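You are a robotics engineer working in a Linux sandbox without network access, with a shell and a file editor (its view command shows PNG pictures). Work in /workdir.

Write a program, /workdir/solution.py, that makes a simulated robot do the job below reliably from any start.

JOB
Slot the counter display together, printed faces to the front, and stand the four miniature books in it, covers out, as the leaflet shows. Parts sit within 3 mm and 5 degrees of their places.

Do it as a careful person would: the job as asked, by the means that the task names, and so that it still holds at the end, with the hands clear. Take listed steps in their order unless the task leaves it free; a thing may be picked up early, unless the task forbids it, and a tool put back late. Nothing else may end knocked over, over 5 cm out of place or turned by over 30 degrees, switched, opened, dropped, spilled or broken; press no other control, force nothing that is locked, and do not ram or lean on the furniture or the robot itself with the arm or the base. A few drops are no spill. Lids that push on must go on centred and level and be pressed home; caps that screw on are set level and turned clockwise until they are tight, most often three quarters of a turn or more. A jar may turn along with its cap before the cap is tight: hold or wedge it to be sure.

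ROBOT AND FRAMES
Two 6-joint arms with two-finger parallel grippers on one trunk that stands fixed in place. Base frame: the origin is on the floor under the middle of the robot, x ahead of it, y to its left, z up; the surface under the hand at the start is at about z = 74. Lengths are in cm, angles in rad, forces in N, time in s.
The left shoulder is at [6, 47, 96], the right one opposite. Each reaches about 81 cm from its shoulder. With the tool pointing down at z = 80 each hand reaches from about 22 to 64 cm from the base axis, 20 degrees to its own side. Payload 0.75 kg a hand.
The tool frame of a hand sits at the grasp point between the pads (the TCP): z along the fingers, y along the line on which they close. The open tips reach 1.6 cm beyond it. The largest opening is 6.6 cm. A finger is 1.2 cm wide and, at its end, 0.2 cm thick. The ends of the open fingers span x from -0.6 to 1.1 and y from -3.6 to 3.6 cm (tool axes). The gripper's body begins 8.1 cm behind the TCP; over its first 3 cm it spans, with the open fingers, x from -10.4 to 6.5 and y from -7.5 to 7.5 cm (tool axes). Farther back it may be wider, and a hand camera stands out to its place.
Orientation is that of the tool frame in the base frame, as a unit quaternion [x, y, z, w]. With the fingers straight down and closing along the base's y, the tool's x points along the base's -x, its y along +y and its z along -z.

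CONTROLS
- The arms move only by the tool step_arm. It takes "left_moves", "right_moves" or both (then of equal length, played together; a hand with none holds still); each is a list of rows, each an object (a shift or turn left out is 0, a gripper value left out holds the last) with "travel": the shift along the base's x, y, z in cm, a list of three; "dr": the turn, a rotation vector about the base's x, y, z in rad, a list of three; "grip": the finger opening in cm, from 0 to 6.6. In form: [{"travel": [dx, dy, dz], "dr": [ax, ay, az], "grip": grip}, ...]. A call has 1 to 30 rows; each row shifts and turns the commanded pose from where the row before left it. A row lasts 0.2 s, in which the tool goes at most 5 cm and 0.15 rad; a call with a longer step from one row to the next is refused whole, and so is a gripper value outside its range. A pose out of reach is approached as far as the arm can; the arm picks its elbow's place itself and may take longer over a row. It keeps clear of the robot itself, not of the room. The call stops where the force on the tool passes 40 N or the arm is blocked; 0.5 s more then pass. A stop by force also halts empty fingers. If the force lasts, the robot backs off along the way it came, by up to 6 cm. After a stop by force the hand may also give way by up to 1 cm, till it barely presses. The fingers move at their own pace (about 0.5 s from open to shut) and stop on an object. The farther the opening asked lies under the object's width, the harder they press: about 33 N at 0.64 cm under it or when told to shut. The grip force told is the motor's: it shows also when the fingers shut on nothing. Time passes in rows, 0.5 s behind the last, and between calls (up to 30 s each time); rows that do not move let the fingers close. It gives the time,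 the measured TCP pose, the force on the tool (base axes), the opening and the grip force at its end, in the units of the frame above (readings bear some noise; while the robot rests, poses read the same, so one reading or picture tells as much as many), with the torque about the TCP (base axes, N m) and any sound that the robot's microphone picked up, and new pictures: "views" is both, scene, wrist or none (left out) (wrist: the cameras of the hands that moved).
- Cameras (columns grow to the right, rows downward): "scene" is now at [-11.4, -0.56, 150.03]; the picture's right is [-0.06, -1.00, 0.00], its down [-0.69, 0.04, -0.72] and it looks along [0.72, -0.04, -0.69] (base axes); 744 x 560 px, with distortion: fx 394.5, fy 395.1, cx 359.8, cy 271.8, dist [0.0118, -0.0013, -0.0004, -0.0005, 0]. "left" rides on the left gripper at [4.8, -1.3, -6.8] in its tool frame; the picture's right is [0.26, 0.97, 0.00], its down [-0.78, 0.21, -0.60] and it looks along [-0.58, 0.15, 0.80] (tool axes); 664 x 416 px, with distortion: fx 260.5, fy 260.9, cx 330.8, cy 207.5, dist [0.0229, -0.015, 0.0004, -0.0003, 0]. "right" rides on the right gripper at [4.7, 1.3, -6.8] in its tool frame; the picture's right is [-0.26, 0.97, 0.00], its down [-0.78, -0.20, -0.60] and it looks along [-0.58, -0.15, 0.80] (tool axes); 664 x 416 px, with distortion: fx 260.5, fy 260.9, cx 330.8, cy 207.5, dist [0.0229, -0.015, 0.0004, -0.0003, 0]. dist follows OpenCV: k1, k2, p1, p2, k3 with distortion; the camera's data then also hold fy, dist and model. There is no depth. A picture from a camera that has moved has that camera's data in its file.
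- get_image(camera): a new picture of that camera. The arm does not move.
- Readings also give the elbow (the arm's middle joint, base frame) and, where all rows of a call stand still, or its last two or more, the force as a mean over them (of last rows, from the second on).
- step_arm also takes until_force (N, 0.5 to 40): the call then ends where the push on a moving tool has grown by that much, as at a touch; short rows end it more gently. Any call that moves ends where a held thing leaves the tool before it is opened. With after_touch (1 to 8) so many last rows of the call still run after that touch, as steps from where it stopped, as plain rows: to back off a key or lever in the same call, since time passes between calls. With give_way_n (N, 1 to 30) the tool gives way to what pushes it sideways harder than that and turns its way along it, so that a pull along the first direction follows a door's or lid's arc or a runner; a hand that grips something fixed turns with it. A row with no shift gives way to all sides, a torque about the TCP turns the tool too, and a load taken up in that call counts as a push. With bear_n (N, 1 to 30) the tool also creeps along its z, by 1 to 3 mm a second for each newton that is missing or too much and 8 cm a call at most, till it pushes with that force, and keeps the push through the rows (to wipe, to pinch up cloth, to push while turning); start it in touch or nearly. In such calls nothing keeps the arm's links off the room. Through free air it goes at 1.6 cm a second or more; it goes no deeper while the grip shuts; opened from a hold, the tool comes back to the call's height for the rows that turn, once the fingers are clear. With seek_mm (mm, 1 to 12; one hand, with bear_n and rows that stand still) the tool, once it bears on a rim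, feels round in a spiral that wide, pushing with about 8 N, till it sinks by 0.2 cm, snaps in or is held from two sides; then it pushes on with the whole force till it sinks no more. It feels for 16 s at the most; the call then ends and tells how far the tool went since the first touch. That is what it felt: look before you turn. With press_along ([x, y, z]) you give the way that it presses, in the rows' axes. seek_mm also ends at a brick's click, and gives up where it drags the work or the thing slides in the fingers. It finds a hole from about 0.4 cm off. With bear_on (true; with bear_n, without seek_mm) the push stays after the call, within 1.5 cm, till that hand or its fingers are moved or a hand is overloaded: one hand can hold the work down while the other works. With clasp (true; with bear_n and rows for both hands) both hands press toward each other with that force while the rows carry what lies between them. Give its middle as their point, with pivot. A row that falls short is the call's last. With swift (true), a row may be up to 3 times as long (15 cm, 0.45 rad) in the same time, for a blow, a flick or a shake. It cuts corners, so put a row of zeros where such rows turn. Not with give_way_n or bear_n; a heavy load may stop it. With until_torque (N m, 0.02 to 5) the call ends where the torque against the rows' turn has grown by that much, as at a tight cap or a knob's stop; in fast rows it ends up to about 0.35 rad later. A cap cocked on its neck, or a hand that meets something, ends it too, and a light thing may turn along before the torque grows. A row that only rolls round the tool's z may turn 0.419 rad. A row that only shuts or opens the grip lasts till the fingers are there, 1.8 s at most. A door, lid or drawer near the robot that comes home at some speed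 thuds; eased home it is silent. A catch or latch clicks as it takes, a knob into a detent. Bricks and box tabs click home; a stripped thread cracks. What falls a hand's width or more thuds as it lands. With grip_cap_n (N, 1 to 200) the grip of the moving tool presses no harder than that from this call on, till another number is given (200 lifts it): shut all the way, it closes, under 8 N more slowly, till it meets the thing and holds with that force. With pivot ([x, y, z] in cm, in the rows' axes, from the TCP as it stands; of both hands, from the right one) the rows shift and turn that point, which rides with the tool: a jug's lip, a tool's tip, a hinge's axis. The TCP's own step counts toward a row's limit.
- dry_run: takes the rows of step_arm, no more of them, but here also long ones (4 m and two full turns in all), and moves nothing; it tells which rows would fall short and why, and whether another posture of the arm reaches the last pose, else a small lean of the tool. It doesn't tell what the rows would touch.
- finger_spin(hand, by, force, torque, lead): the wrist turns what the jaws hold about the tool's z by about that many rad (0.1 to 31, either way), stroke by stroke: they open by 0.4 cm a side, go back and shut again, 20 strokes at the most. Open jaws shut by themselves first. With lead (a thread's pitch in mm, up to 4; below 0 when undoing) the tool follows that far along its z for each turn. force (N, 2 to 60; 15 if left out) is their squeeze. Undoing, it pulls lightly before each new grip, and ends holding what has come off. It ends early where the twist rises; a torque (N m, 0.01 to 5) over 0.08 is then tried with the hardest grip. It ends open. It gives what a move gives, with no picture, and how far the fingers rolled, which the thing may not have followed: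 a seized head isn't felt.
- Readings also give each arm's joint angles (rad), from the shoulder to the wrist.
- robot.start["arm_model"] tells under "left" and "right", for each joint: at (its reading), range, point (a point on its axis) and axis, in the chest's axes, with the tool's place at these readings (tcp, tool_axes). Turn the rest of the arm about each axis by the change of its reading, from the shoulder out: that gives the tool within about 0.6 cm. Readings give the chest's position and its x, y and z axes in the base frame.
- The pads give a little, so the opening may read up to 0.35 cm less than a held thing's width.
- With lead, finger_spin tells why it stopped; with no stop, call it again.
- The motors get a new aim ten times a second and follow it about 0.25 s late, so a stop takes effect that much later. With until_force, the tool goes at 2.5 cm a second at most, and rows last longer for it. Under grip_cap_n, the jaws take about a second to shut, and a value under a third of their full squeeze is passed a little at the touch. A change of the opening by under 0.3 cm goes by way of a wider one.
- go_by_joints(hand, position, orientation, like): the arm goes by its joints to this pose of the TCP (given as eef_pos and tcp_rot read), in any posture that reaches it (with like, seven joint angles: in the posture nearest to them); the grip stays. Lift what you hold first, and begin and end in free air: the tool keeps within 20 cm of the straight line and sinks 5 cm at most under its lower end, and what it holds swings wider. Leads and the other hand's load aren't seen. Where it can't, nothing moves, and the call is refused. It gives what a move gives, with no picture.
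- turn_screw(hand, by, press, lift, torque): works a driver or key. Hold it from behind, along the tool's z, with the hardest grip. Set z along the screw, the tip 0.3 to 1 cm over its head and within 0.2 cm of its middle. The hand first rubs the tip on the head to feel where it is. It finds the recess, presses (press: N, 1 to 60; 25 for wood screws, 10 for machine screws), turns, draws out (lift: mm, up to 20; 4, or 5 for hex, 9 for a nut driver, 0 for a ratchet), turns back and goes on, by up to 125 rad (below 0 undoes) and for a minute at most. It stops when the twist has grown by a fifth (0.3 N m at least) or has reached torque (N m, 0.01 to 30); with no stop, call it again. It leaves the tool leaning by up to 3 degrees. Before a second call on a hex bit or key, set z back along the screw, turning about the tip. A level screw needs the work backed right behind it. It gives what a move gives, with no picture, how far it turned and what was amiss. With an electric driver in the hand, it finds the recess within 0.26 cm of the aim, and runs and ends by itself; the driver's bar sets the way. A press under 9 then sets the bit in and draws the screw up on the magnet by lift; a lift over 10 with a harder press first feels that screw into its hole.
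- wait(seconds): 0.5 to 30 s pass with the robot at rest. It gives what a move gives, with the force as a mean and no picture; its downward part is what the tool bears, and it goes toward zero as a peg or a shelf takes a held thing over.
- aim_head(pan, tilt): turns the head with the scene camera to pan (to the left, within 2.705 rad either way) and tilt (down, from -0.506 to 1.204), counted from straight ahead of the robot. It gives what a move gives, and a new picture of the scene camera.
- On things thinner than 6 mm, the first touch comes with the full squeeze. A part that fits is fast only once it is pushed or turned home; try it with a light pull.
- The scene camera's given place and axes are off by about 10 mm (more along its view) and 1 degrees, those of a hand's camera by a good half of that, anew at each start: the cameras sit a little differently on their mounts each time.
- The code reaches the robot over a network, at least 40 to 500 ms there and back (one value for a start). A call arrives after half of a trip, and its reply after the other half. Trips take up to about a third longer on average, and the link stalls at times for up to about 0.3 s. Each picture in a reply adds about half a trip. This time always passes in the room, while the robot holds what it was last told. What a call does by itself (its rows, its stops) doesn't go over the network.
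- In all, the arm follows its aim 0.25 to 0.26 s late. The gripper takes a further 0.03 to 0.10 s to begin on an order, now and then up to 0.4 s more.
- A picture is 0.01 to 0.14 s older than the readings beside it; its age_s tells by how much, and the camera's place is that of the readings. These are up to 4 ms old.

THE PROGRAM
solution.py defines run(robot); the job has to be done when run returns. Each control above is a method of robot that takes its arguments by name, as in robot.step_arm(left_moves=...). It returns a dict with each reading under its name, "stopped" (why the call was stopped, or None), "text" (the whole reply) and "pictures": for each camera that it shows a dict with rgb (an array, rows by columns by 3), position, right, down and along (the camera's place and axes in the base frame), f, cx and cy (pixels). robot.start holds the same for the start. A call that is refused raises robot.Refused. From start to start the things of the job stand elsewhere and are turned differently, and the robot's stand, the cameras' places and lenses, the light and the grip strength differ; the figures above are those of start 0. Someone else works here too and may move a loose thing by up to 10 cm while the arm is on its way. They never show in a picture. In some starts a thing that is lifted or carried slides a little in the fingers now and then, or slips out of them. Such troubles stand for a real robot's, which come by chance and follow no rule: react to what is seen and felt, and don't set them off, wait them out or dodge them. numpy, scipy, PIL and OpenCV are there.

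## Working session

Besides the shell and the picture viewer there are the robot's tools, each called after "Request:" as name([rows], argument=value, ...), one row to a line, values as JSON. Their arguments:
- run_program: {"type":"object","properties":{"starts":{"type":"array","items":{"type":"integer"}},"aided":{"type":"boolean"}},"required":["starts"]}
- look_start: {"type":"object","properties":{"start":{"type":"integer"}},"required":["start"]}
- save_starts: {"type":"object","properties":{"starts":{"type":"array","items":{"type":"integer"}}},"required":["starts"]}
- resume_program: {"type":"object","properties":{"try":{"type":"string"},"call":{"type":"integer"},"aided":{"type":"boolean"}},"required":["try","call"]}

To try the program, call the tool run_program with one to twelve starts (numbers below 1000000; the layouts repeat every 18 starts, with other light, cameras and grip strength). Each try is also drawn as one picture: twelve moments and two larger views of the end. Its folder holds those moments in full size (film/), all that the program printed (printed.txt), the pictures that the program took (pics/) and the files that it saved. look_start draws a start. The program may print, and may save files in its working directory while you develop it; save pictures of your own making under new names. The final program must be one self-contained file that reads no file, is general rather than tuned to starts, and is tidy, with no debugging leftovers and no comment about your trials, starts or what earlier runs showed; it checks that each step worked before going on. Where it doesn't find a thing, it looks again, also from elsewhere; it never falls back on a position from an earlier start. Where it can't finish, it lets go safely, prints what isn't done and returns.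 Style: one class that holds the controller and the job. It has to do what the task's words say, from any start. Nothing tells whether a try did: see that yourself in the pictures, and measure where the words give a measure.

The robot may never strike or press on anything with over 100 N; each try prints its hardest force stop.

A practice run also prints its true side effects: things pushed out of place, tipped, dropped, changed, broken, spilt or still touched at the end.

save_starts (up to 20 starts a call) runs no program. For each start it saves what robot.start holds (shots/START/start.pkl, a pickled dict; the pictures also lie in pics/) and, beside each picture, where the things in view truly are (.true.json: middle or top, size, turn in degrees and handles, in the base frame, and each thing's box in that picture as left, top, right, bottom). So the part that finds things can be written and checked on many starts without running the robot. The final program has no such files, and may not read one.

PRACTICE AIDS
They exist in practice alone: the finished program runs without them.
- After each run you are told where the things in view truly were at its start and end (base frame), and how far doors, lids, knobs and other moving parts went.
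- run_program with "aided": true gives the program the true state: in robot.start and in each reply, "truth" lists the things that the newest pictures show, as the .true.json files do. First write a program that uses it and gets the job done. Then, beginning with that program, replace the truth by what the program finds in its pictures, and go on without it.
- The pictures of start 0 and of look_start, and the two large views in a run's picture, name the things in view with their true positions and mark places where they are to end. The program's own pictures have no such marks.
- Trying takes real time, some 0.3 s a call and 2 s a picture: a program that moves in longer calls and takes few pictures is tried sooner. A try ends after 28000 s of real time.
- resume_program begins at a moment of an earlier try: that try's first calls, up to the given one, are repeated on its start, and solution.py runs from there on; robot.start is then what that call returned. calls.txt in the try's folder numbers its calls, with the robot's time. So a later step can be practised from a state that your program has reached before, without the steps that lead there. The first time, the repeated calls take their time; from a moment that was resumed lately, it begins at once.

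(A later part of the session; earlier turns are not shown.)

```bash
cd /workdir && cat src/g_core*
```

```text
# ---------------------------------------------------------------- the robot at work

# The least step that each joint makes reliably from rest (rad), and the way (cm) that gets them all sliding.
LEAST_STEP = np.array([1.3, 7, 7, 7, 7, 6]) / 1000
RUN_UP = 1.5
OPEN = 6.6
PLATFORM = (np.eye(4), np.array([-40, -70, 0]), np.array([16, 70, 79]))


class Assembler:
    """Drives the two arms and does the job.  A step that fails raises RuntimeError."""

    def __init__(self, robot):
        self.robot = robot
        self.shapes = make_shapes()
        self.frames, self.hands, self.lenses = {}, {}, {}
        self.votes = dict.fromkeys(("plinth",) + BOOKS, 0.0)
        self.done, self.gone, self.tries, self.grasps_used, self.setbacks = [], set(), Counter(), Counter(), 0
        start = robot.start
        for name in HANDS:
            angles = np.array(start[name + "_joint angles"])[MOTORS]
            arm = make_arm(start["arm_model"][name], start["chest position"])
            self.hands[name] = Record(
                name=name, eye=name + " eye", hold=name + " hold", side=1 if name == "left" else -1, arm=arm, held=None, errand=None,
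                aim=angles + friction(arm, angles)[0][0], sag=np.zeros(6), repeats=0, offsets=np.zeros(9), rest=np.zeros(6),
                doubt=np.diag(np.append(np.array([0.7, 0.8, 0.9, 1.4, 1.6, 1.8]) * DEG, [0.2] * 3) ** 2))
            read = shift(*start[name + "_eef_pos"])
            read[:3, :3] = Rotation.from_quat(start[name + "_tcp_rot"]).as_matrix()
            self.frames[name] = frame(read)
            self.frames[name + " eye"] = frame(inverse(read) @ camera_pose(start["pictures"][name]), name)
            self.frames[name + " hold"] = frame(np.eye(4), name)
        self.note(start)

    # ------------------------------------------------------------ where the hands are

    def other(self, hand):
        return self.hands["right" if hand.name == "left" else "left"]

    def note(self, reply):
        """Takes over the readings of a reply."""
        for hand in self.hands.values():
            hand.angles = np.array(reply[hand.name + "_joint angles"])[MOTORS]
            hand.gap = reply[hand.name + "_finger_gap"]
            self.frames[hand.name].pose = self.tool_at(hand, hand.angles)[0]
        return reply

    def pose(self, name):
        return placed(self.frames, name)

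    def tool_at(self, hand, angles):
        """Where the tool truly is when the joints read these angles."""
        return displaced(forward(hand.arm, angles + hand.offsets[:6])[0], hand.rest + np.append(hand.offsets[6:], [0] * 3))

    def angles_for(self, hand, poses):
        angles, room = backward(hand.arm, displaced(poses, -hand.rest - np.append(hand.offsets[6:], [0] * 3)))
        return angles - hand.offsets[:6], room

    def learn_offsets(self, hand, sigma):
        """Explains the tool's pose, as a picture gave it, by offsets of the joints and the shoulder."""
        seen, hand.rest = self.frames[hand.name].pose, np.zeros(6)
        slopes = np.c_[jacobian(hand.arm, hand.angles), np.eye(6, 3)]
        noise = np.diag(spread(0.15, 0.15, 0.15, 0.35, 0.35, 0.35) ** 2 + np.repeat(sigma.reshape(2, 3).max(1), 3) ** 2)
        gain = hand.doubt @ slopes.T @ np.linalg.inv(slopes @ hand.doubt @ slopes.T + noise)
        hand.offsets = hand.offsets + gain @ difference(seen, self.tool_at(hand, hand.angles)[0])
        hand.doubt = 1.03 * (hand.doubt - gain @ slopes @ hand.doubt)
        hand.rest = difference(seen, self.tool_at(hand, hand.angles)[0])

    # ------------------------------------------------------------ moving

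    def play(self, hand, path, gap=None, free=True):
        """Takes the joints through these angles, aiming past them by their friction and sag.

        In free air, the sag is learnt anew from where the joints come to rest."""
        path = np.array([hand.angles, *path])
        sags, spans = friction(hand.arm, path)
        slack, run = np.clip((hand.aim - path[0] - sags[0] - hand.sag) / spans[0], -1, 1), np.zeros(6)
        aims = [hand.aim]
        for step, angles, sag, span in zip(np.diff(path, axis=0), path[1:], sags[1:], spans[1:]):
            run = np.where(step * run < 0, 0, run) + step
            slack = np.clip(slack + step / 0.001, -1, 1) * (run != 0)
            aims.append(angles + sag + hand.sag + slack * span)
        self.send(hand, aims, gap)
        if free:
            hand.repeats = hand.repeats + 1 if np.abs(path[-1] - path[0]).max() < 0.1 else 0
            gain = (0.5, 0.8, 0.5, 0.35)[min(hand.repeats, 3)] * (np.abs(run) > LEAST_STEP)
            hand.sag = np.clip(hand.sag + gain * (path[-1] - hand.angles), -3 * spans[-1], 3 * spans[-1])

    def reckon_aim(self, hand, lag):
        """Corrects the record of the arm's aim where, in free air, the joints lag by more than sag can explain."""
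        span = 1.5 * friction(hand.arm, hand.angles)[1][0]
        sag = np.clip(lag, -span, span)
        hand.aim, hand.sag = hand.aim - lag + sag, np.where(sag == lag, hand.sag, sag)

    def send(self, hand, aims, gap=None):
        poses = forward(hand.arm, aims)[0]
        rows = []
        for six in map(difference, poses[1:], poses):
            count = int(max(np.linalg.norm(six[:3]) / 4.8, np.linalg.norm(six[3:]) / 0.145)) + 1
            row = {"travel": (six[:3] / count).tolist(), "dr": (six[3:] / count).tolist()}
            rows += [row if gap is None else dict(row, grip=gap)] * count
        hand.aim = aims[-1]
        for first in range(0, len(rows), 30):
            reply = self.note(self.robot.step_arm(**{hand.name + "_moves": rows[first:first + 30]}))
            if reply["stopped"] or any("out of reach" in key for key in reply):
                hand.aim = self.slack_aim(hand)
            if reply["stopped"]:
                raise RuntimeError(f"the {hand.name} arm was stopped: {reply['stopped']}")

    def set_gap(self, hand, gap):
        self.note(self.robot.step_arm(**{hand.name + "_moves": [{"grip": gap}]}))

    def slack_aim(self, hand):
        """The aim at which the arm stays where it is and presses on nothing."""
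        return hand.angles + friction(hand.arm, hand.angles)[0][0] + hand.sag

    def path_for(self, hand, poses):
        angles, room = self.angles_for(hand, poses)
        if room.min() < -0.1 or np.abs(np.diff([hand.angles, *angles], axis=0)).max() > 1.0:
            raise RuntimeError(f"the {hand.name} hand cannot reach")
        return angles

    def slide(self, hand, pose, pace=1.0, gap=None, free=True):
        """Moves the tool along a straight line, by pace (cm) a row, and ends gently."""
        poses = line(self.pose(hand.name), pose, pace)
        last = poses[-2] if len(poses) > 1 else self.pose(hand.name)
        self.play(hand, self.path_for(hand, [*poses[:-1], displaced(last, 0.7 * difference(pose, last)), pose]), gap, free)

    def stroke(self, hand, start, end, point=(0, 0, TIP), free=True):
        """Draws the tool back to start, and takes it to end at an even pace.

        Only joints that slide all the way stop where they should.  So those with
        little to do are left where they stick, and the others make up for it at
        a point of the tool."""
        plain = self.path_for(hand, [start, *line(start, end, 0.28)])
        slopes = jacobian(hand.arm, plain[-1])
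        slopes[:3] += np.cross(slopes[3:].T, end[:3, :3] @ point).T
        slopes *= np.array([1, 1, 0.7, 4, 4, 7])[:, None]
        idle = np.abs(plain[-1] - plain[0]) < 0.0013 * len(plain)
        stuck, path = np.zeros(6, bool), plain
        for joints in ([1, 2, 3, 4, 5], [0]):
            stuck[joints] = (idle & (np.abs(path[-1] - hand.angles) < LEAST_STEP * (1 if free else 1.6)))[joints]
            path = np.where(stuck, hand.angles, plain)
            live = slopes[:, ~stuck]
            path[:, ~stuck] -= (path - plain) @ slopes.T @ live @ np.linalg.inv(live.T @ live + 60 * np.eye(live.shape[1]))
        back = np.linspace(hand.angles, path[0], 2 + int(np.linalg.norm(difference(start, self.pose(hand.name))[:3]) / 0.8))
        self.play(hand, [*back[1:], *path, *path[-1:].repeat(0 if free else 2, 0)], free=free)

    def wiggle(self, hand, point, radius, sink=0.0):
        """Swings a point of the tool twice round a level circle by the wrist alone, while the arm pushes down."""
        tool = shift(z=-sink) @ forward(hand.arm, hand.aim)[0][0]
        wrist = carry(tool @ inverse(hand.arm.tool), hand.arm.points[4])
        lever = carry(tool, point) - wrist
        phases = np.arange(10) * 2 * np.pi / 5
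        turns = np.cross([0, 0, 1], np.c_[np.cos(phases), np.sin(phases), 0 * phases]) * radius / lever[2]
        poses = [shift(*wrist) @ twist([0, 0, 0, *by]) @ shift(*-wrist) @ tool for by in turns]
        self.send(hand, [hand.aim, *backward(hand.arm, poses + [tool] * 3)[0]])

    def miss(self, hand, pose, points, axes):
        """How far points of the tool are from where they would be at this pose, along these axes."""
        return np.abs((carry(self.pose(hand.name), points) - carry(pose, points)) @ axes[:3, :3]).max(0)

    def settle(self, hand, start, end, slack, points=((0, 0, TIP),), axes=None):
        """Repeats a stroke till it leaves points of the tool within slack of where they belong."""
        for _ in range(4):
            self.stroke(hand, start, end, np.mean(points, 0))
            miss = self.miss(hand, end, points, end if axes is None else axes)
            if np.all(miss <= slack):
                return
        if miss.max() > 0.9:
            raise RuntimeError(f"something is in the {hand.name} hand's way")

    # ------------------------------------------------------------ planning

    def boxes(self, names):
        return [(self.pose(name), low, high) for name in names for low, high in self.frames[name].shape.boxes]

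    def things(self, *but):
        """The names of what stands about, apart from what is held."""
        held = [hand.held for hand in self.hands.values()]
        return [name for name, part in self.frames.items() if part.shape and name not in held + list(but)]

    def arm_boxes(self, hand, angles=None):
        angles = hand.angles if angles is None else angles
        tool, wide = self.tool_at(hand, angles)[0], hand.gap / 2
        fingers = [((-1.7, -wide - 1.5, -2.5), (1.7, wide + 1.5, TIP)), ((-2.7, -wide - 3, -8.1), (3, wide + 3, -2.5))]
        boxes = [(tool, *np.array(box)) for box in [*HAND_BOXES, *fingers]] + limb_boxes(hand.arm, angles)
        if hand.held:
            part = tool @ inverse(self.pose(hand.name)) @ self.pose(hand.held)
            boxes.append((part, self.shapes[hand.held].low, self.shapes[hand.held].high))
        return boxes

    def room_along(self, hand, angles, boxes):
        """How near the hand, its load and its forearm come to the boxes at each row of angles."""
        tools, parts = self.tool_at(hand, angles), [HAND_SKIN, finger_skin(hand.gap)]
        if hand.held:
            parts.append(carry(inverse(self.pose(hand.name)) @ self.pose(hand.held), self.shapes[hand.held].rim))
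        return np.minimum.reduce([clearance(tools, points, boxes) for points in parts] + [forearm_room(hand.arm, angles, boxes)])

    def stops(self, hand, angles):
        """Joint angles around these, mostly higher and nearer to the shoulder, that a route may go by."""
        tool = self.tool_at(hand, angles)[0]
        home = np.append(hand.arm.points[1, :2] - tool[:2, 3], 0)
        home /= np.linalg.norm(home)
        moves = [[0, 0, up] + home * back for up, back in ((4, 0), (9, 0), (15, 0), (5, 4), (10, 5), (15, 7), (20, 12), (8, 12))]
        moves += [-tool[:3, 2] * back for back in (4, 9)]
        poses = [shift(*move) @ tool for move in moves]
        for six in np.random.default_rng(0).standard_normal((50, 6)) * spread(7, 7, 6, 15, 15, 20):
            poses.append(displaced(tool, six + np.append(4 * home + [0, 0, 10], [0, 0, 0])))
        angles, room = self.angles_for(hand, poses)
        return angles[room > 0.5]

    def route(self, hand, goal):
        """A path of joint angles to the goal that keeps clear of everything, or None."""
        boxes = self.boxes(self.things()) + self.arm_boxes(self.other(hand)) + [PLATFORM]
        ends = np.array([hand.angles, goal])
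        tight, spots = self.room_along(hand, ends, boxes), self.tool_at(hand, ends)[:, :3, 3]

        def clear(angles):
            away = np.linalg.norm(self.tool_at(hand, angles)[:, None, :3, 3] - spots, axis=2)
            return self.room_along(hand, angles, boxes) >= np.minimum((tight - 0.25 + 0.2 * away).min(1), 2.4)

        if tight[1] < 0.2:
            return None
        nodes = np.vstack([self.stops(hand, ends[0]), self.stops(hand, goal), [0.3, -0.35, 1.5, 0, 1.5, ends[:, 5].mean()]])
        nodes = np.vstack([ends, nodes[clear(nodes)]])
        lengths = np.linalg.norm((nodes[:, None] - nodes) * [4, 4, 3, 1, 1.5, 1], axis=2) + 0.15
        checked = np.zeros(lengths.shape, bool)
        for _ in range(500):
            onward, way = dijkstra(lengths, indices=1, return_predecessors=True)[1], [0]
            while way[-1] > 1 or len(way) == 1:
                way.append(onward[way[-1]])
            if way[-1] < 0:
                break
            legs = list(zip(way, way[1:]))
            for a, b in sorted(legs, key=min):
                checked[a, b] = checked[a, b] or clear(joint_line(hand.arm, nodes[a], nodes[b], 1.5)).all()
                if not checked[a, b]:
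                    lengths[a, b] = lengths[b, a] = 0
                    break
            else:
                return np.vstack([joint_line(hand.arm, nodes[a], nodes[b], 2.4 if hand.held else 3.6) for a, b in legs])
        return None

    def travel(self, hand, pose, gap=None, make_room=True):
        """Takes the tool to a pose through free air.  The other hand gives way if it has to."""
        angles, room = self.angles_for(hand, pose)
        if room[0] < 0:
            raise RuntimeError(f"the {hand.name} hand cannot reach")
        path = self.route(hand, angles[0])
        if path is None and make_room and not self.other(hand).held:
            self.park(self.other(hand), False)
            path = self.route(hand, angles[0])
        if path is None:
            raise RuntimeError(f"the {hand.name} hand finds no free way")
        meant = path[-1] + hand.sag
        self.play(hand, path, gap)
        self.reckon_aim(hand, meant - hand.angles)

    def park(self, hand, make_room=True):
        """Takes a hand out to the side, from where it looks at the table's middle."""
        pose = shift(32, 38 * hand.side, 101) @ turn(z=-62 * hand.side) @ turn(y=-33) @ DOWN
        if np.abs(difference(pose, self.pose(hand.name))[:3]).max() > 2:
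            self.travel(hand, pose, OPEN, make_room)

    # ------------------------------------------------------------ looking

    def mask(self, view, camera, own=None, tools=None):
        """Marks where the robot hides things in a view."""
        hulls = []
        for hand in self.hands.values():
            tool, angles = (tools or {}).get(hand.name, (self.pose(hand.name), hand.angles))
            hulls += [carry(tool, part) for sign in (1, -1) for part in finger_points(hand.gap, sign)]
            if hand.name != own:
                hulls += [box_corners(box) for box in [(tool, *box) for box in HAND_BOXES] + limb_boxes(hand.arm, angles)]
        view.hidden = cv2.dilate(hull_mask(view, [carry(inverse(camera), hull) for hull in hulls]), np.ones((7, 7)))

    def look(self, *cameras):
        views = []
        for camera in cameras:
            picture = self.robot.get_image(camera=camera)["pictures"][camera]
            view = develop(picture)
            if camera == "scene":
                view.camera, view.aside = camera, 1.5
                self.frames.setdefault(camera, frame(camera_pose(picture)))
            else:
                view.camera, view.aside, view.gap = camera + " eye", 2.0, self.hands[camera].gap
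            self.mask(view, self.pose(view.camera), camera)
            self.lenses[camera] = Record(size=view.size, focal=view.focal, centre=view.centre, dist=view.dist)
            views.append(view)
        return views

    def doubt(self, name):
        """How far a thing may be from where it was last seen.  The sides are free to lean till the back ties them."""
        parent = self.frames[name].parent
        if name in [hand.held for hand in self.hands.values()]:
            return HOLD_DOUBT if name in CARDS else CLAMP_DOUBT
        if name in self.done:
            return NUDGE_DOUBT if name not in CARDS else SEAT_DOUBT if "back" in self.done else LEANING_DOUBT
        if name in CARDS and parent:
            return RACK_DOUBT if parent in HOLDERS else LANDING_DOUBT
        return STAND_DOUBT if name in STANDS else SMALL_DOUBT

    def borne_out(self, name, result):
        """Whether a fit found enough of a thing's edges.  A card may also be vouched for by what it stands in."""
        parent = self.frames[name].parent
        need = (0.36 if name in CARDS or parent else 0.4 if name == "plinth" else 0.5) * 0.9 ** min(self.setbacks, 3)
        group = [other for other in self.group(parent) if other in result.count] if parent in STANDS else [name]
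        together = np.average([result.share[other] for other in group], weights=[result.count[other] + 1 for other in group])
        return result.count[name] >= 10 and result.share[name] >= (0.6 * need if name in CARDS and together > 0.45 else need)

    def refit(self, views, names, others=(), scale=1.0):
        """Fits the hands that took the views, and these things, to the pictures, and tells which things show.

        The others only help to place the cameras.  Where the first of the things
        is not borne out, nothing is changed."""
        free, held = {}, [hand.held for hand in self.hands.values()]
        for view in views:
            if view.camera == "scene":
                free["scene"] = HAND_DOUBT / 2
            else:
                free[self.frames[view.camera].parent] = HAND_DOUBT
        cameras, movers = list(free), {name: self.frames[name].parent if name in held else name for name in [*names, *others]}
        for name in sorted(movers, key=lambda name: len(lineage(self.frames, name))):
            free[movers[name]] = self.doubt(name) * (1 if name in self.done or name in CARDS and name not in held else scale)
        before = {name: self.frames[name].pose for name in free}
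        result = fit(self.frames, views, list(movers), free)
        result.shown = [name for name in movers if self.borne_out(name, result)]
        kept = cameras + [movers[name] for name in names if name in result.shown or name in STANDS] if names[0] in result.shown else []
        votes = {name: [facing_vote(self.frames, view, name) for view in views] for name in result.shown
                 if kept and name in self.votes and self.frames[name].parent is None and not (name == "plinth" and self.done)}
        for name in free:
            if name not in kept:
                self.frames[name].pose = before[name]
            elif name in HANDS:
                self.learn_offsets(self.hands[name], result.sigma[name])
        for name in self.done if kept else ():
            if name in CARDS and result.count.get(name, 0) >= 60:
                (self.gone.add if result.share[name] < 0.16 else self.gone.discard)(name)
        for name, cast_votes in votes.items():
            self.votes[name] += np.dot(cast_votes, np.abs(cast_votes))
            if self.votes[name] < 0:
                self.frames[name].pose = self.frames[name].pose @ turn(z=180)
                self.votes[name] *= -1
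        return result

    def group(self, name):
        """A thing and all that stands in it."""
        return [name] + [other for other, part in self.frames.items() if part.parent == name]

    def ground(self, spots, *but):
        """The height of the table, or of a holder's board, at these spots."""
        heights = np.full(len(spots), TABLE_Z)
        for holder in HOLDERS:
            if holder in self.frames and holder not in but:
                inside = np.abs(carry(inverse(self.pose(holder)), spots))[:, :2] < self.shapes[holder].high[:2]
                heights[inside.all(1)] += BOARD
        return heights

    def find(self, name, views, xs=(24, 68), ys=(-60, 52)):
        """Searches the views for a thing that stands upright, and tells whether it is there."""
        self.frames.setdefault(name, frame(np.eye(4), None, self.shapes[name]))
        for card, (holder, pose) in RACKS.items():
            if holder == name:
                self.frames.setdefault(card, frame(pose, holder, self.shapes[card]))
        group = self.group(name)
        pieces = [(self.shapes[part], inverse(self.pose(name)) @ self.pose(part)) for part in group]
        yaws = np.arange(-130, -49, 5) if name in HOLDERS else np.arange(0, 180 if len(group) == 1 and name not in BOOKS else 360, 12)
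        found = search(self.frames, views, pieces, np.array([turn(z=yaw) for yaw in yaws]), xs, ys,
                       lambda spots: self.ground(spots, name))
        boxes = self.boxes([other for other in self.things(*group) if other in RACKS])
        first, best = {part: self.frames[part].pose for part in group}, (0.55, None)
        for match, pose in found:
            if match < 0.6 * found[0][0] or clearance(shift(z=0.5) @ pose, self.shapes[name].rim, boxes)[0] < 0:
                continue
            self.frames[name].pose = pose
            free = {part: self.doubt(part) * (2.5 if part == name else 1) for part in group}
            free[name][2:5] = 0
            result = fit(self.frames, views, group, free)
            merit = result.share[name] + 0.5 * match
            if result.count[name] >= 8 and merit > best[0]:
                best = merit, {part: self.frames[part].pose for part in group}
            for part in group:
                self.frames[part].pose = first[part]
        for part, pose in (best[1] or {}).items():
            self.frames[part].pose = pose
        if name in self.votes and len(group) == 1:
            self.votes[name] = 0.0
        return best[1] is not None

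    def share_seen(self, hand, angles, points):
        """What share of the points a hand's camera would see at these joint angles."""
        tool, lens = self.tool_at(hand, angles)[0], self.lenses[hand.name]
        camera = tool @ self.frames[hand.eye].pose
        self.mask(lens, camera, hand.name, {hand.name: (tool, angles)})
        seen = carry(inverse(camera), points)
        bodies = [(self.frames[name].shape, inverse(camera) @ self.pose(name)) for name in self.things()]
        pixels = project(lens, seen)
        return np.mean(within(lens, pixels, 12) & (lookup(lens.hidden, pixels[:, None])[:, 0] == 0)
                       & (cast(bodies, camera, seen / seen[:, 2:])[0] > seen[:, 2] - 1))

    def watch(self, hand, points, azimuth, elevation=38, distance=23, busy=()):
        """Takes a hand to where its camera sees these points, as nearly as may be from the given side.

        busy are joint angles that the other arm is going to pass through."""
        other, eye, middle = self.other(hand), self.frames[hand.eye].pose, np.mean(points, 0)
        sight = eye[:3, :3] @ [0, -0.16, 0.987]
        upright = np.eye(4)
        upright[:3, :3] = Rotation.align_vectors([[0, 0, -1], [0, 1, 0]], [sight, [0, 1, 0]], [100, 1])[0].as_matrix()
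        ways = np.array(list(product(range(-100, 101, 20), (-12, 0, 12, 24), range(-160, 161, 40), (0, 4, 9, 15))))
        costs = np.abs(ways) @ [1 / 22, 1 / 12, 1 / 90, 1 / 5]
        poses = np.tile(shift(*middle), (len(ways), 1, 1))
        poses[:, :3, :3] = Rotation.from_euler("ZYZ", ways[:, :3] + [azimuth + 180, elevation - 90, 0], degrees=True).as_matrix()
        poses = poses @ upright
        poses[:, :3, 3] -= np.einsum("nij,nj->ni", poses[:, :3, :3], eye[:3, 3] + np.outer(distance + ways[:, 3], sight))
        angles, room = self.angles_for(hand, poses)
        fixed = self.boxes(self.things()) + [PLATFORM]
        moving = [box for row in [other.angles, *busy] for box in self.arm_boxes(other, row)] if len(busy) else []
        order = np.array([number for number in np.argsort(costs) if room[number] > 1.5], int)
        best, least, tried = None, np.inf, 0
        for chosen in np.array_split(order, len(order) // 30 + 1):
            if not len(chosen) or costs[chosen[0]] > least or tried > 30:
                break
            free = np.minimum(self.room_along(hand, angles[chosen], fixed) + 0.5, self.room_along(hand, angles[chosen], moving))
            for number in chosen[free > 3]:
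                if costs[number] < least:
                    tried += 1
                    cost = costs[number] + 7 * (1 - self.share_seen(hand, angles[number], points))
                    if cost < least:
                        best, least = poses[number], cost
        if best is None:
            raise RuntimeError(f"the {hand.name} hand finds no place to look from")
        if np.abs(difference(best, self.pose(hand.name)) * [1, 1, 1, 20, 20, 20]).max() > 2:
            self.travel(hand, best, OPEN)
```

```bash
cd /workdir && cat src/h_stock* src/i_take*
```

```text
    # ------------------------------------------------------------ taking stock

    def inspect(self, name, *cameras):
        """Looks at a thing and at what it stands in or goes into, and tells whether it is about where it was."""
        views, root = self.look(*cameras), lineage(self.frames, name)[-1]
        names = list(dict.fromkeys([name] + self.group("plinth" if root in HANDS else root)))
        others = [other for other in self.things(*names) if "scene" in cameras and (
            other in STANDS or np.linalg.norm(difference(self.pose(other), self.pose(name))[:2]) < 18)]
        return any(name in self.refit(views, names, others, scale).shown for scale in (1, 3))

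    def calibrate(self):
        """Finds how each hand's camera sits, from the outline of its fingers."""
        for hand in self.hands.values():
            first = develop(self.robot.start["pictures"][hand.name])
            first.camera, first.aside, first.gap = hand.eye, 2.0, self.robot.start[hand.name + "_finger_gap"]
            result = fit(self.frames, [first, *self.look(hand.name)], [hand.name],
                         {hand.eye: spread(0.5, 0.5, 0.5, 0.45, 0.45, 0.45)}, (1, 0.4, 0.15))
            if result.share[hand.name] < 0.4:
                raise RuntimeError(f"the {hand.name} camera does not show its fingers")

    def anchor(self, views, names):
        """Fits all three cameras to the things, and then shifts the whole to where the hands are read."""
        read = np.array([self.pose(name)[:2, 3] for name in HANDS]) @ [1, 1j]
        fit(self.frames, views[:1], names, {"scene": spread(1, 1, 1.5, 1, 1, 1), **{name: self.doubt(name) for name in names}})
        for name, view in zip(HANDS, views[1:]):
            fit(self.frames, [view], names, {name: spread(1.2, 1.2, 0.6, 2, 2, 2)}, (1, 0.5, 0.2))
        result = fit(self.frames, views, names, {**dict.fromkeys(("scene",) + HANDS, 2 * HAND_DOUBT),
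                                                 **{name: self.doubt(name) for name in names}})
        seen = np.array([self.pose(name)[:2, 3] for name in HANDS]) @ [1, 1j]
        angle = np.angle((read[0] - read[1]) / (seen[0] - seen[1]))
        move = read.mean() - seen.mean() * np.exp(1j * angle)
        for part in self.frames.values():
            if part.parent is None:
                part.pose = twist([move.real, move.imag, 0, 0, 0, angle]) @ part.pose
        for name in HANDS:
            self.learn_offsets(self.hands[name], result.sigma[name])

    def seek(self, name, views):
        """Searches for a thing near where it was and then everywhere, if need be from other places."""
        x, y = self.pose(name)[:2, 3] if name in self.frames else (0, 0)
        for side in (14, 34, None):
            if x > 0 and self.find(name, views, (x - 12, x + 12), (y - 12, y + 12)) or self.find(name, views):
                self.refit(views, self.group(name), self.things(*self.group(name)))
                return views
            if side is None:
                raise RuntimeError(f"the {name} is not to be seen")
            for hand in self.hands.values():
                if not hand.held:
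                    self.watch(hand, [(42, side * hand.side, TABLE_Z)], 180 - 50 * hand.side, 55, 36)
            views = self.look("scene", *HANDS)
            self.refit(views, [stand for stand in STANDS if stand != name])

    def survey(self):
        """Finds everything, and how the cameras truly sit.  Each new try looks with the head turned otherwise."""
        self.frames.pop("scene", None)
        self.note(self.robot.aim_head(pan=(0.0, 0.2, -0.2)[self.setbacks % 3], tilt=0.85 + 0.1 * (self.setbacks % 2)))
        for hand in self.hands.values():
            here = self.pose(hand.name)
            self.slide(hand, shift(-2, 3 * hand.side, max(0, 102 - here[2, 3])) @ here, 2, OPEN)
        for hand in self.hands.values():
            self.park(hand)
        self.calibrate()
        views = self.look("scene", *HANDS)
        for name in STANDS:
            if not self.find(name, views[:1], ys=RANGES[name]):
                raise RuntimeError(f"the {name} is not to be seen")
        self.anchor(views, list(STANDS + CARDS))
        for name in ("step",) + BOOKS:
            if not self.find(name, views):
                views = self.seek(name, views)
        self.refit(views, self.things())

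    def take_stock(self):
        """Stands back, and searches anew for whatever is no longer where it was."""
        for hand in self.hands.values():
            if not hand.held:
                self.park(hand)
        views = self.look("scene", *HANDS)
        names = sorted(self.things(), key=lambda name: name not in HOLDERS)
        result = self.refit(views, names)
        for name in names:
            if self.frames[name].parent is None and result.count[name] >= 10 and name not in result.shown:
                views = self.seek(name, views)

    # ------------------------------------------------------------ taking and letting go

    def hand_room(self, hand, poses, gap, boxes):
        """How far the arm is from its limits, and the hand from the boxes, at poses of the tool."""
        angles, room = self.angles_for(hand, poses)
        return room, np.minimum.reduce([clearance(poses, HAND_SKIN, boxes) - 0.3, clearance(poses, finger_skin(gap), boxes),
                                        forearm_room(hand.arm, angles, boxes) - 0.5])

    def choose(self, hand, name, goal, entry, ways=None):
        """The best grasp for taking a part and setting it down at the goal.  A cost over 100 rules it out.

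        After a trouble, grasps that are not yet tried come first.  The step's ends
        are alike, so its own axes may be turned round for this."""
        boxes = self.boxes(self.things(name))
        best, halves = Record(cost=np.inf), (0, 180) if name == "step" and self.frames[name].parent is None else (0,)
        for (cost, *grips), half in product(ways or grasps(name, self.shapes[name]), halves):
            part, key = self.pose(name) @ turn(z=half), (name, grips[0].tobytes())
            cost += 1.5 * self.grasps_used[key] * bool(self.setbacks)
            for tool, rise, gap in zip((part @ grips[0], goal @ grips[1]), (2.5, entry + 1.5), OPENINGS[name]):
                if cost < best.cost:
                    poses = np.array([tool, shift(z=rise) @ tool, tool @ shift(z=-APPROACH)])
                    room, clear = (values.min() for values in self.hand_room(hand, poses, gap, boxes))
                    cost += max(3 - room, 0) + 4 * max(0.8 - clear, 0) + (100 if room < 0.3 or clear < 0.1 else 0)
            if cost < best.cost:
                best = Record(cost=cost, taking=grips[0], carrying=grips[1], half=half, key=key)
        self.frames[name].pose = self.frames[name].pose @ turn(z=best.half)
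        return best

    def expect(self, name, *cameras):
        before = self.pose(name)
        if not self.inspect(name, *cameras) or abs(difference(self.pose(name), before)[5]) > 25 * DEG:
            raise RuntimeError(f"the {name} is not where it was")
        if self.gone:
            raise RuntimeError(f"the {min(self.gone)} is no longer in its place")

    def reach(self, hand, name, grasp, gap, depth, slack):
        """Brings the open fingers to a grasp on a thing, looking on the way.

        depth is how far before the grasp the fingertips pass the thing's outside."""
        def tool(back):
            return self.pose(name) @ grasp @ shift(z=-back)

        self.travel(hand, tool(APPROACH), gap)
        self.expect(name, hand.name, "scene")
        near = min(depth + 0.6, APPROACH - RUN_UP)
        self.stroke(hand, tool(near + RUN_UP), tool(near))
        self.expect(name, hand.name, "scene")
        if np.any(self.miss(hand, tool(near), [(0, 0, TIP)], tool(0)) > slack):
            self.settle(hand, tool(near + RUN_UP), tool(near), slack)
        self.stroke(hand, tool(near + RUN_UP), tool(0), free=False)

    def holding(self, hand, name):
        """Whether the shut fingers stand as far apart as they do on this part."""
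        width = 0.3 if name in CARDS else 5.6 if name in BOOKS else 4.0
        return max(0.4 * width, width - 0.5) < hand.gap < width + 0.3

    def take(self, hand, name, grasp):
        """Grasps a part and lifts it out of its place."""
        if grasp.cost > 100:
            raise RuntimeError(f"there is no way to grasp the {name}")
        shape = self.shapes[name]
        self.grasps_used[grasp.key] += 1
        depth = min((shape.high[2] - carry(grasp.taking, [0, 0, TIP])[2]) / -grasp.taking[2, 2], 3.3)
        self.reach(hand, name, grasp.taking, OPENINGS[name][0], depth, (0.25, 0.15, 0.3))
        self.set_gap(hand, 0.0)
        if not self.holding(hand, name):
            self.let_go(hand, OPENINGS[name][0])
            raise RuntimeError(f"the fingers missed the {name}")
        rise = shift(*self.pose(name)[:3, 2] * 2.5)
        hand.held = name
        self.frames[hand.hold].pose = shift(z=TIP - 0.3)
        self.frames[name].parent = hand.hold
        self.frames[name].pose = inverse(grasp.carrying @ self.frames[hand.hold].pose)
        self.slide(hand, rise @ self.pose(hand.name), 0.6, free=False)

    def tool_for(self, hand, pose):
        """The pose of the tool that puts the held part at this pose."""
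        return pose @ inverse(self.pose(hand.held)) @ self.pose(hand.name)

    def let_go(self, hand, gap, parent=None):
        """Opens the fingers and draws them back."""
        self.send(hand, [hand.aim, self.slack_aim(hand)])
        if hand.held:
            attach(self.frames, hand.held, parent)
        hand.held = hand.errand = None
        self.set_gap(hand, gap)
        self.slide(hand, self.pose(hand.name) @ shift(z=-APPROACH), 1.0, free=False)

    def put(self, hand, goal):
        """Stands the held part at a free place."""
        name, hand.errand = hand.held, goal
        self.travel(hand, self.tool_for(hand, shift(z=3) @ goal))
        self.expect(name, hand.name, "scene")
        for height in (1, -0.15):
            self.stroke(hand, self.tool_for(hand, shift(z=2.5) @ goal), self.tool_for(hand, shift(z=height) @ goal), free=height > 0)
        self.let_go(hand, OPEN)
        self.stand_upright(name, goal[2, 3])

    def stand_upright(self, name, height):
        """Notes that a part has come to stand level at this height."""
        middle = self.frames[name].pose @ shift(z=self.shapes[name].high[2] / 2)
        self.frames[name].pose = shift(*middle[:2, 3], height) @ turn(z=yaw_of(middle))

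    def free_places(self, name, yaws):
        """Places on level ground where a part could stand, the nearest first."""
        shape, here = self.shapes[name], self.pose(name)[:3, 3]
        spots = here + corners(np.arange(-20, 21, 2), np.arange(-20, 21, 2), [0])
        spots = spots[(spots[:, 0] > 30) & (spots[:, 0] < 56)]
        spots[:, 2] = self.ground(spots)
        poses = np.array([shift(*spot) @ turn(z=yaw) for spot in spots[np.argsort(np.hypot(*(spots - here)[:, :2].T))] for yaw in yaws])
        base = corners(*zip(shape.low, shape.high))
        level = np.array([np.ptp(self.ground(carry(pose, base))) == 0 for pose in poses])
        return poses[level & (clearance(shift(z=1.3) @ poses, shape.rim, self.boxes(self.things(name)), 0) > 1.2)]

    def set_aside(self, hand):
        """Stands the held part at the nearest free place where the hand has room."""
        goals = self.free_places(hand.held, yaw_of(self.pose(hand.held)) + np.array([0, -30, 30, -60, 60]))
        for goal in goals:
            poses = self.tool_for(hand, np.array([goal, shift(z=3) @ goal]))
            if np.min(self.hand_room(hand, np.vstack([poses, poses @ shift(z=-APPROACH)]), OPEN, self.boxes(self.things()))) > 1.5:
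                return self.put(hand, goal)
        raise RuntimeError(f"there is no free place for the {hand.held}")

    # ------------------------------------------------------------ the plinth

    def plinth_room(self, poses, *but):
        boxes = self.boxes(self.things(*self.group("plinth"), *but))
        return clearance(poses, self.shapes["plinth"].rim, boxes, 0)

    def work_place(self):
        """Where the plinth is best worked on: near, between the holders, and facing the left arm."""
        spots = corners([36, 37.5, 39], np.arange(-22, 16, 0.5), [TABLE_Z])
        poses = np.array([shift(*spot) @ turn(z=WORK_YAW) for spot in spots])
        merit = 4 * np.minimum(self.plinth_room(poses, "step"), 2.6) - np.abs(spots - [36, -6, TABLE_Z]) @ [0.3, 0.3, 0]
        return poses[np.argmax(merit)]

    def plinth_path(self, goal):
        """The roomiest of a few ways to push the plinth over the table to the goal."""
        start = self.pose("plinth")
        x, y, yaw = *start[:2, 3], yaw_of(start)
        paths = []
        for stops in ([(*goal[:2, 3], yaw)], [(x, goal[1, 3], yaw), (*goal[:2, 3], yaw)], [], [(x, goal[1, 3], yaw_of(goal))]):
            poses = [start] + [shift(a, b, TABLE_Z) @ turn(z=angle) for a, b, angle in stops] + [goal]
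            path = np.vstack([line(a, b, 1.0) for a, b in zip(poses, poses[1:])])
            room = self.plinth_room(path, "step")
            paths.append((np.maximum(2 - room, 0).dot(np.maximum(2 - room, 0)) + 0.02 * len(path), path))
        return min(paths, key=lambda entry: entry[0])[1]

    def shelve_step(self):
        """Takes the step out of the plinth's way, to a free place on the cross panels' holder."""
        hand = self.hands["right"]
        self.take(hand, "step", self.choose(hand, "step", self.pose("cross holder") @ SHELF, 1.5))
        self.put(hand, self.pose("cross holder") @ SHELF)

    def drag(self, path):
        """Pinches an end of the plinth, one fingertip in its slot, and takes it along the path as far as the arm can."""
        start, boxes, gap = self.pose("plinth"), self.boxes(self.things("plinth")), 2.9
        best = (0, None)
        for hand, end, along, tilt, across in product(self.hands.values(), (1, -1), (0, -4, 4), (0, -20, 20), (90, -90)):
            grasp = pinch((end * (7.6 + gap / 2), along, 1.5), tilt, 0, across=across)
            poses = np.array([start, *path]) @ grasp
            angles, room = self.angles_for(hand, poses)
            able = ((np.minimum(room, self.angles_for(hand, poses @ shift(z=-APPROACH))[1]) > 1.5)
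                    & (np.abs(np.diff(angles, axis=0, prepend=angles[:1])).max(1) < 1))
            cost = abs(along) / 2 + abs(tilt) / 4
            if np.append(able, False).argmin() - cost + 10 > best[0]:
                for back in (0, APPROACH):
                    able &= self.hand_room(hand, poses @ shift(z=-back), gap, boxes)[1] > 0.8
                count = np.append(able, False).argmin() - 1
                merit = count - cost + 10 * (count == len(path))
                if count > 0 and merit > best[0]:
                    best = merit, (hand, grasp, count)
        if best[1] is None:
            raise RuntimeError("the plinth cannot be reached")
        hand, grasp, count = best[1]
        self.reach(hand, "plinth", grasp, gap, 0.5, (0.4, 0.09, 0.25))
        self.set_gap(hand, 0.0)
        if 1.9 < hand.gap < 2.6 and np.abs(difference(self.pose("plinth"), start)[:3]).max() < 1.5:
            moves = path[:count] @ inverse(self.pose("plinth"))
            self.play(hand, self.path_for(hand, shift(z=0.1) @ moves @ self.pose(hand.name)), free=False)
            self.frames["plinth"].pose = path[count - 1]
        self.let_go(hand, 2.7)
        self.expect("plinth", hand.name, "scene")

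    def set_plinth(self):
        """Brings the plinth to where both hands reach all of it."""
        for _ in range(6):
            goal = self.work_place()
            off = difference(goal, self.pose("plinth"))
            if np.hypot(*off[:2]) < 1.5 and abs(off[5]) < 6 * DEG:
                return
            path = self.plinth_path(goal)
            shelved = np.linalg.norm(difference(self.pose("cross holder") @ SHELF, self.pose("step"))[:3]) < 1.5
            if not shelved and clearance(path, self.shapes["plinth"].rim, self.boxes(["step"]), 0).min() < 2.5:
                self.shelve_step()
            else:
                self.drag(path)
        raise RuntimeError("the plinth does not come to its place")
```

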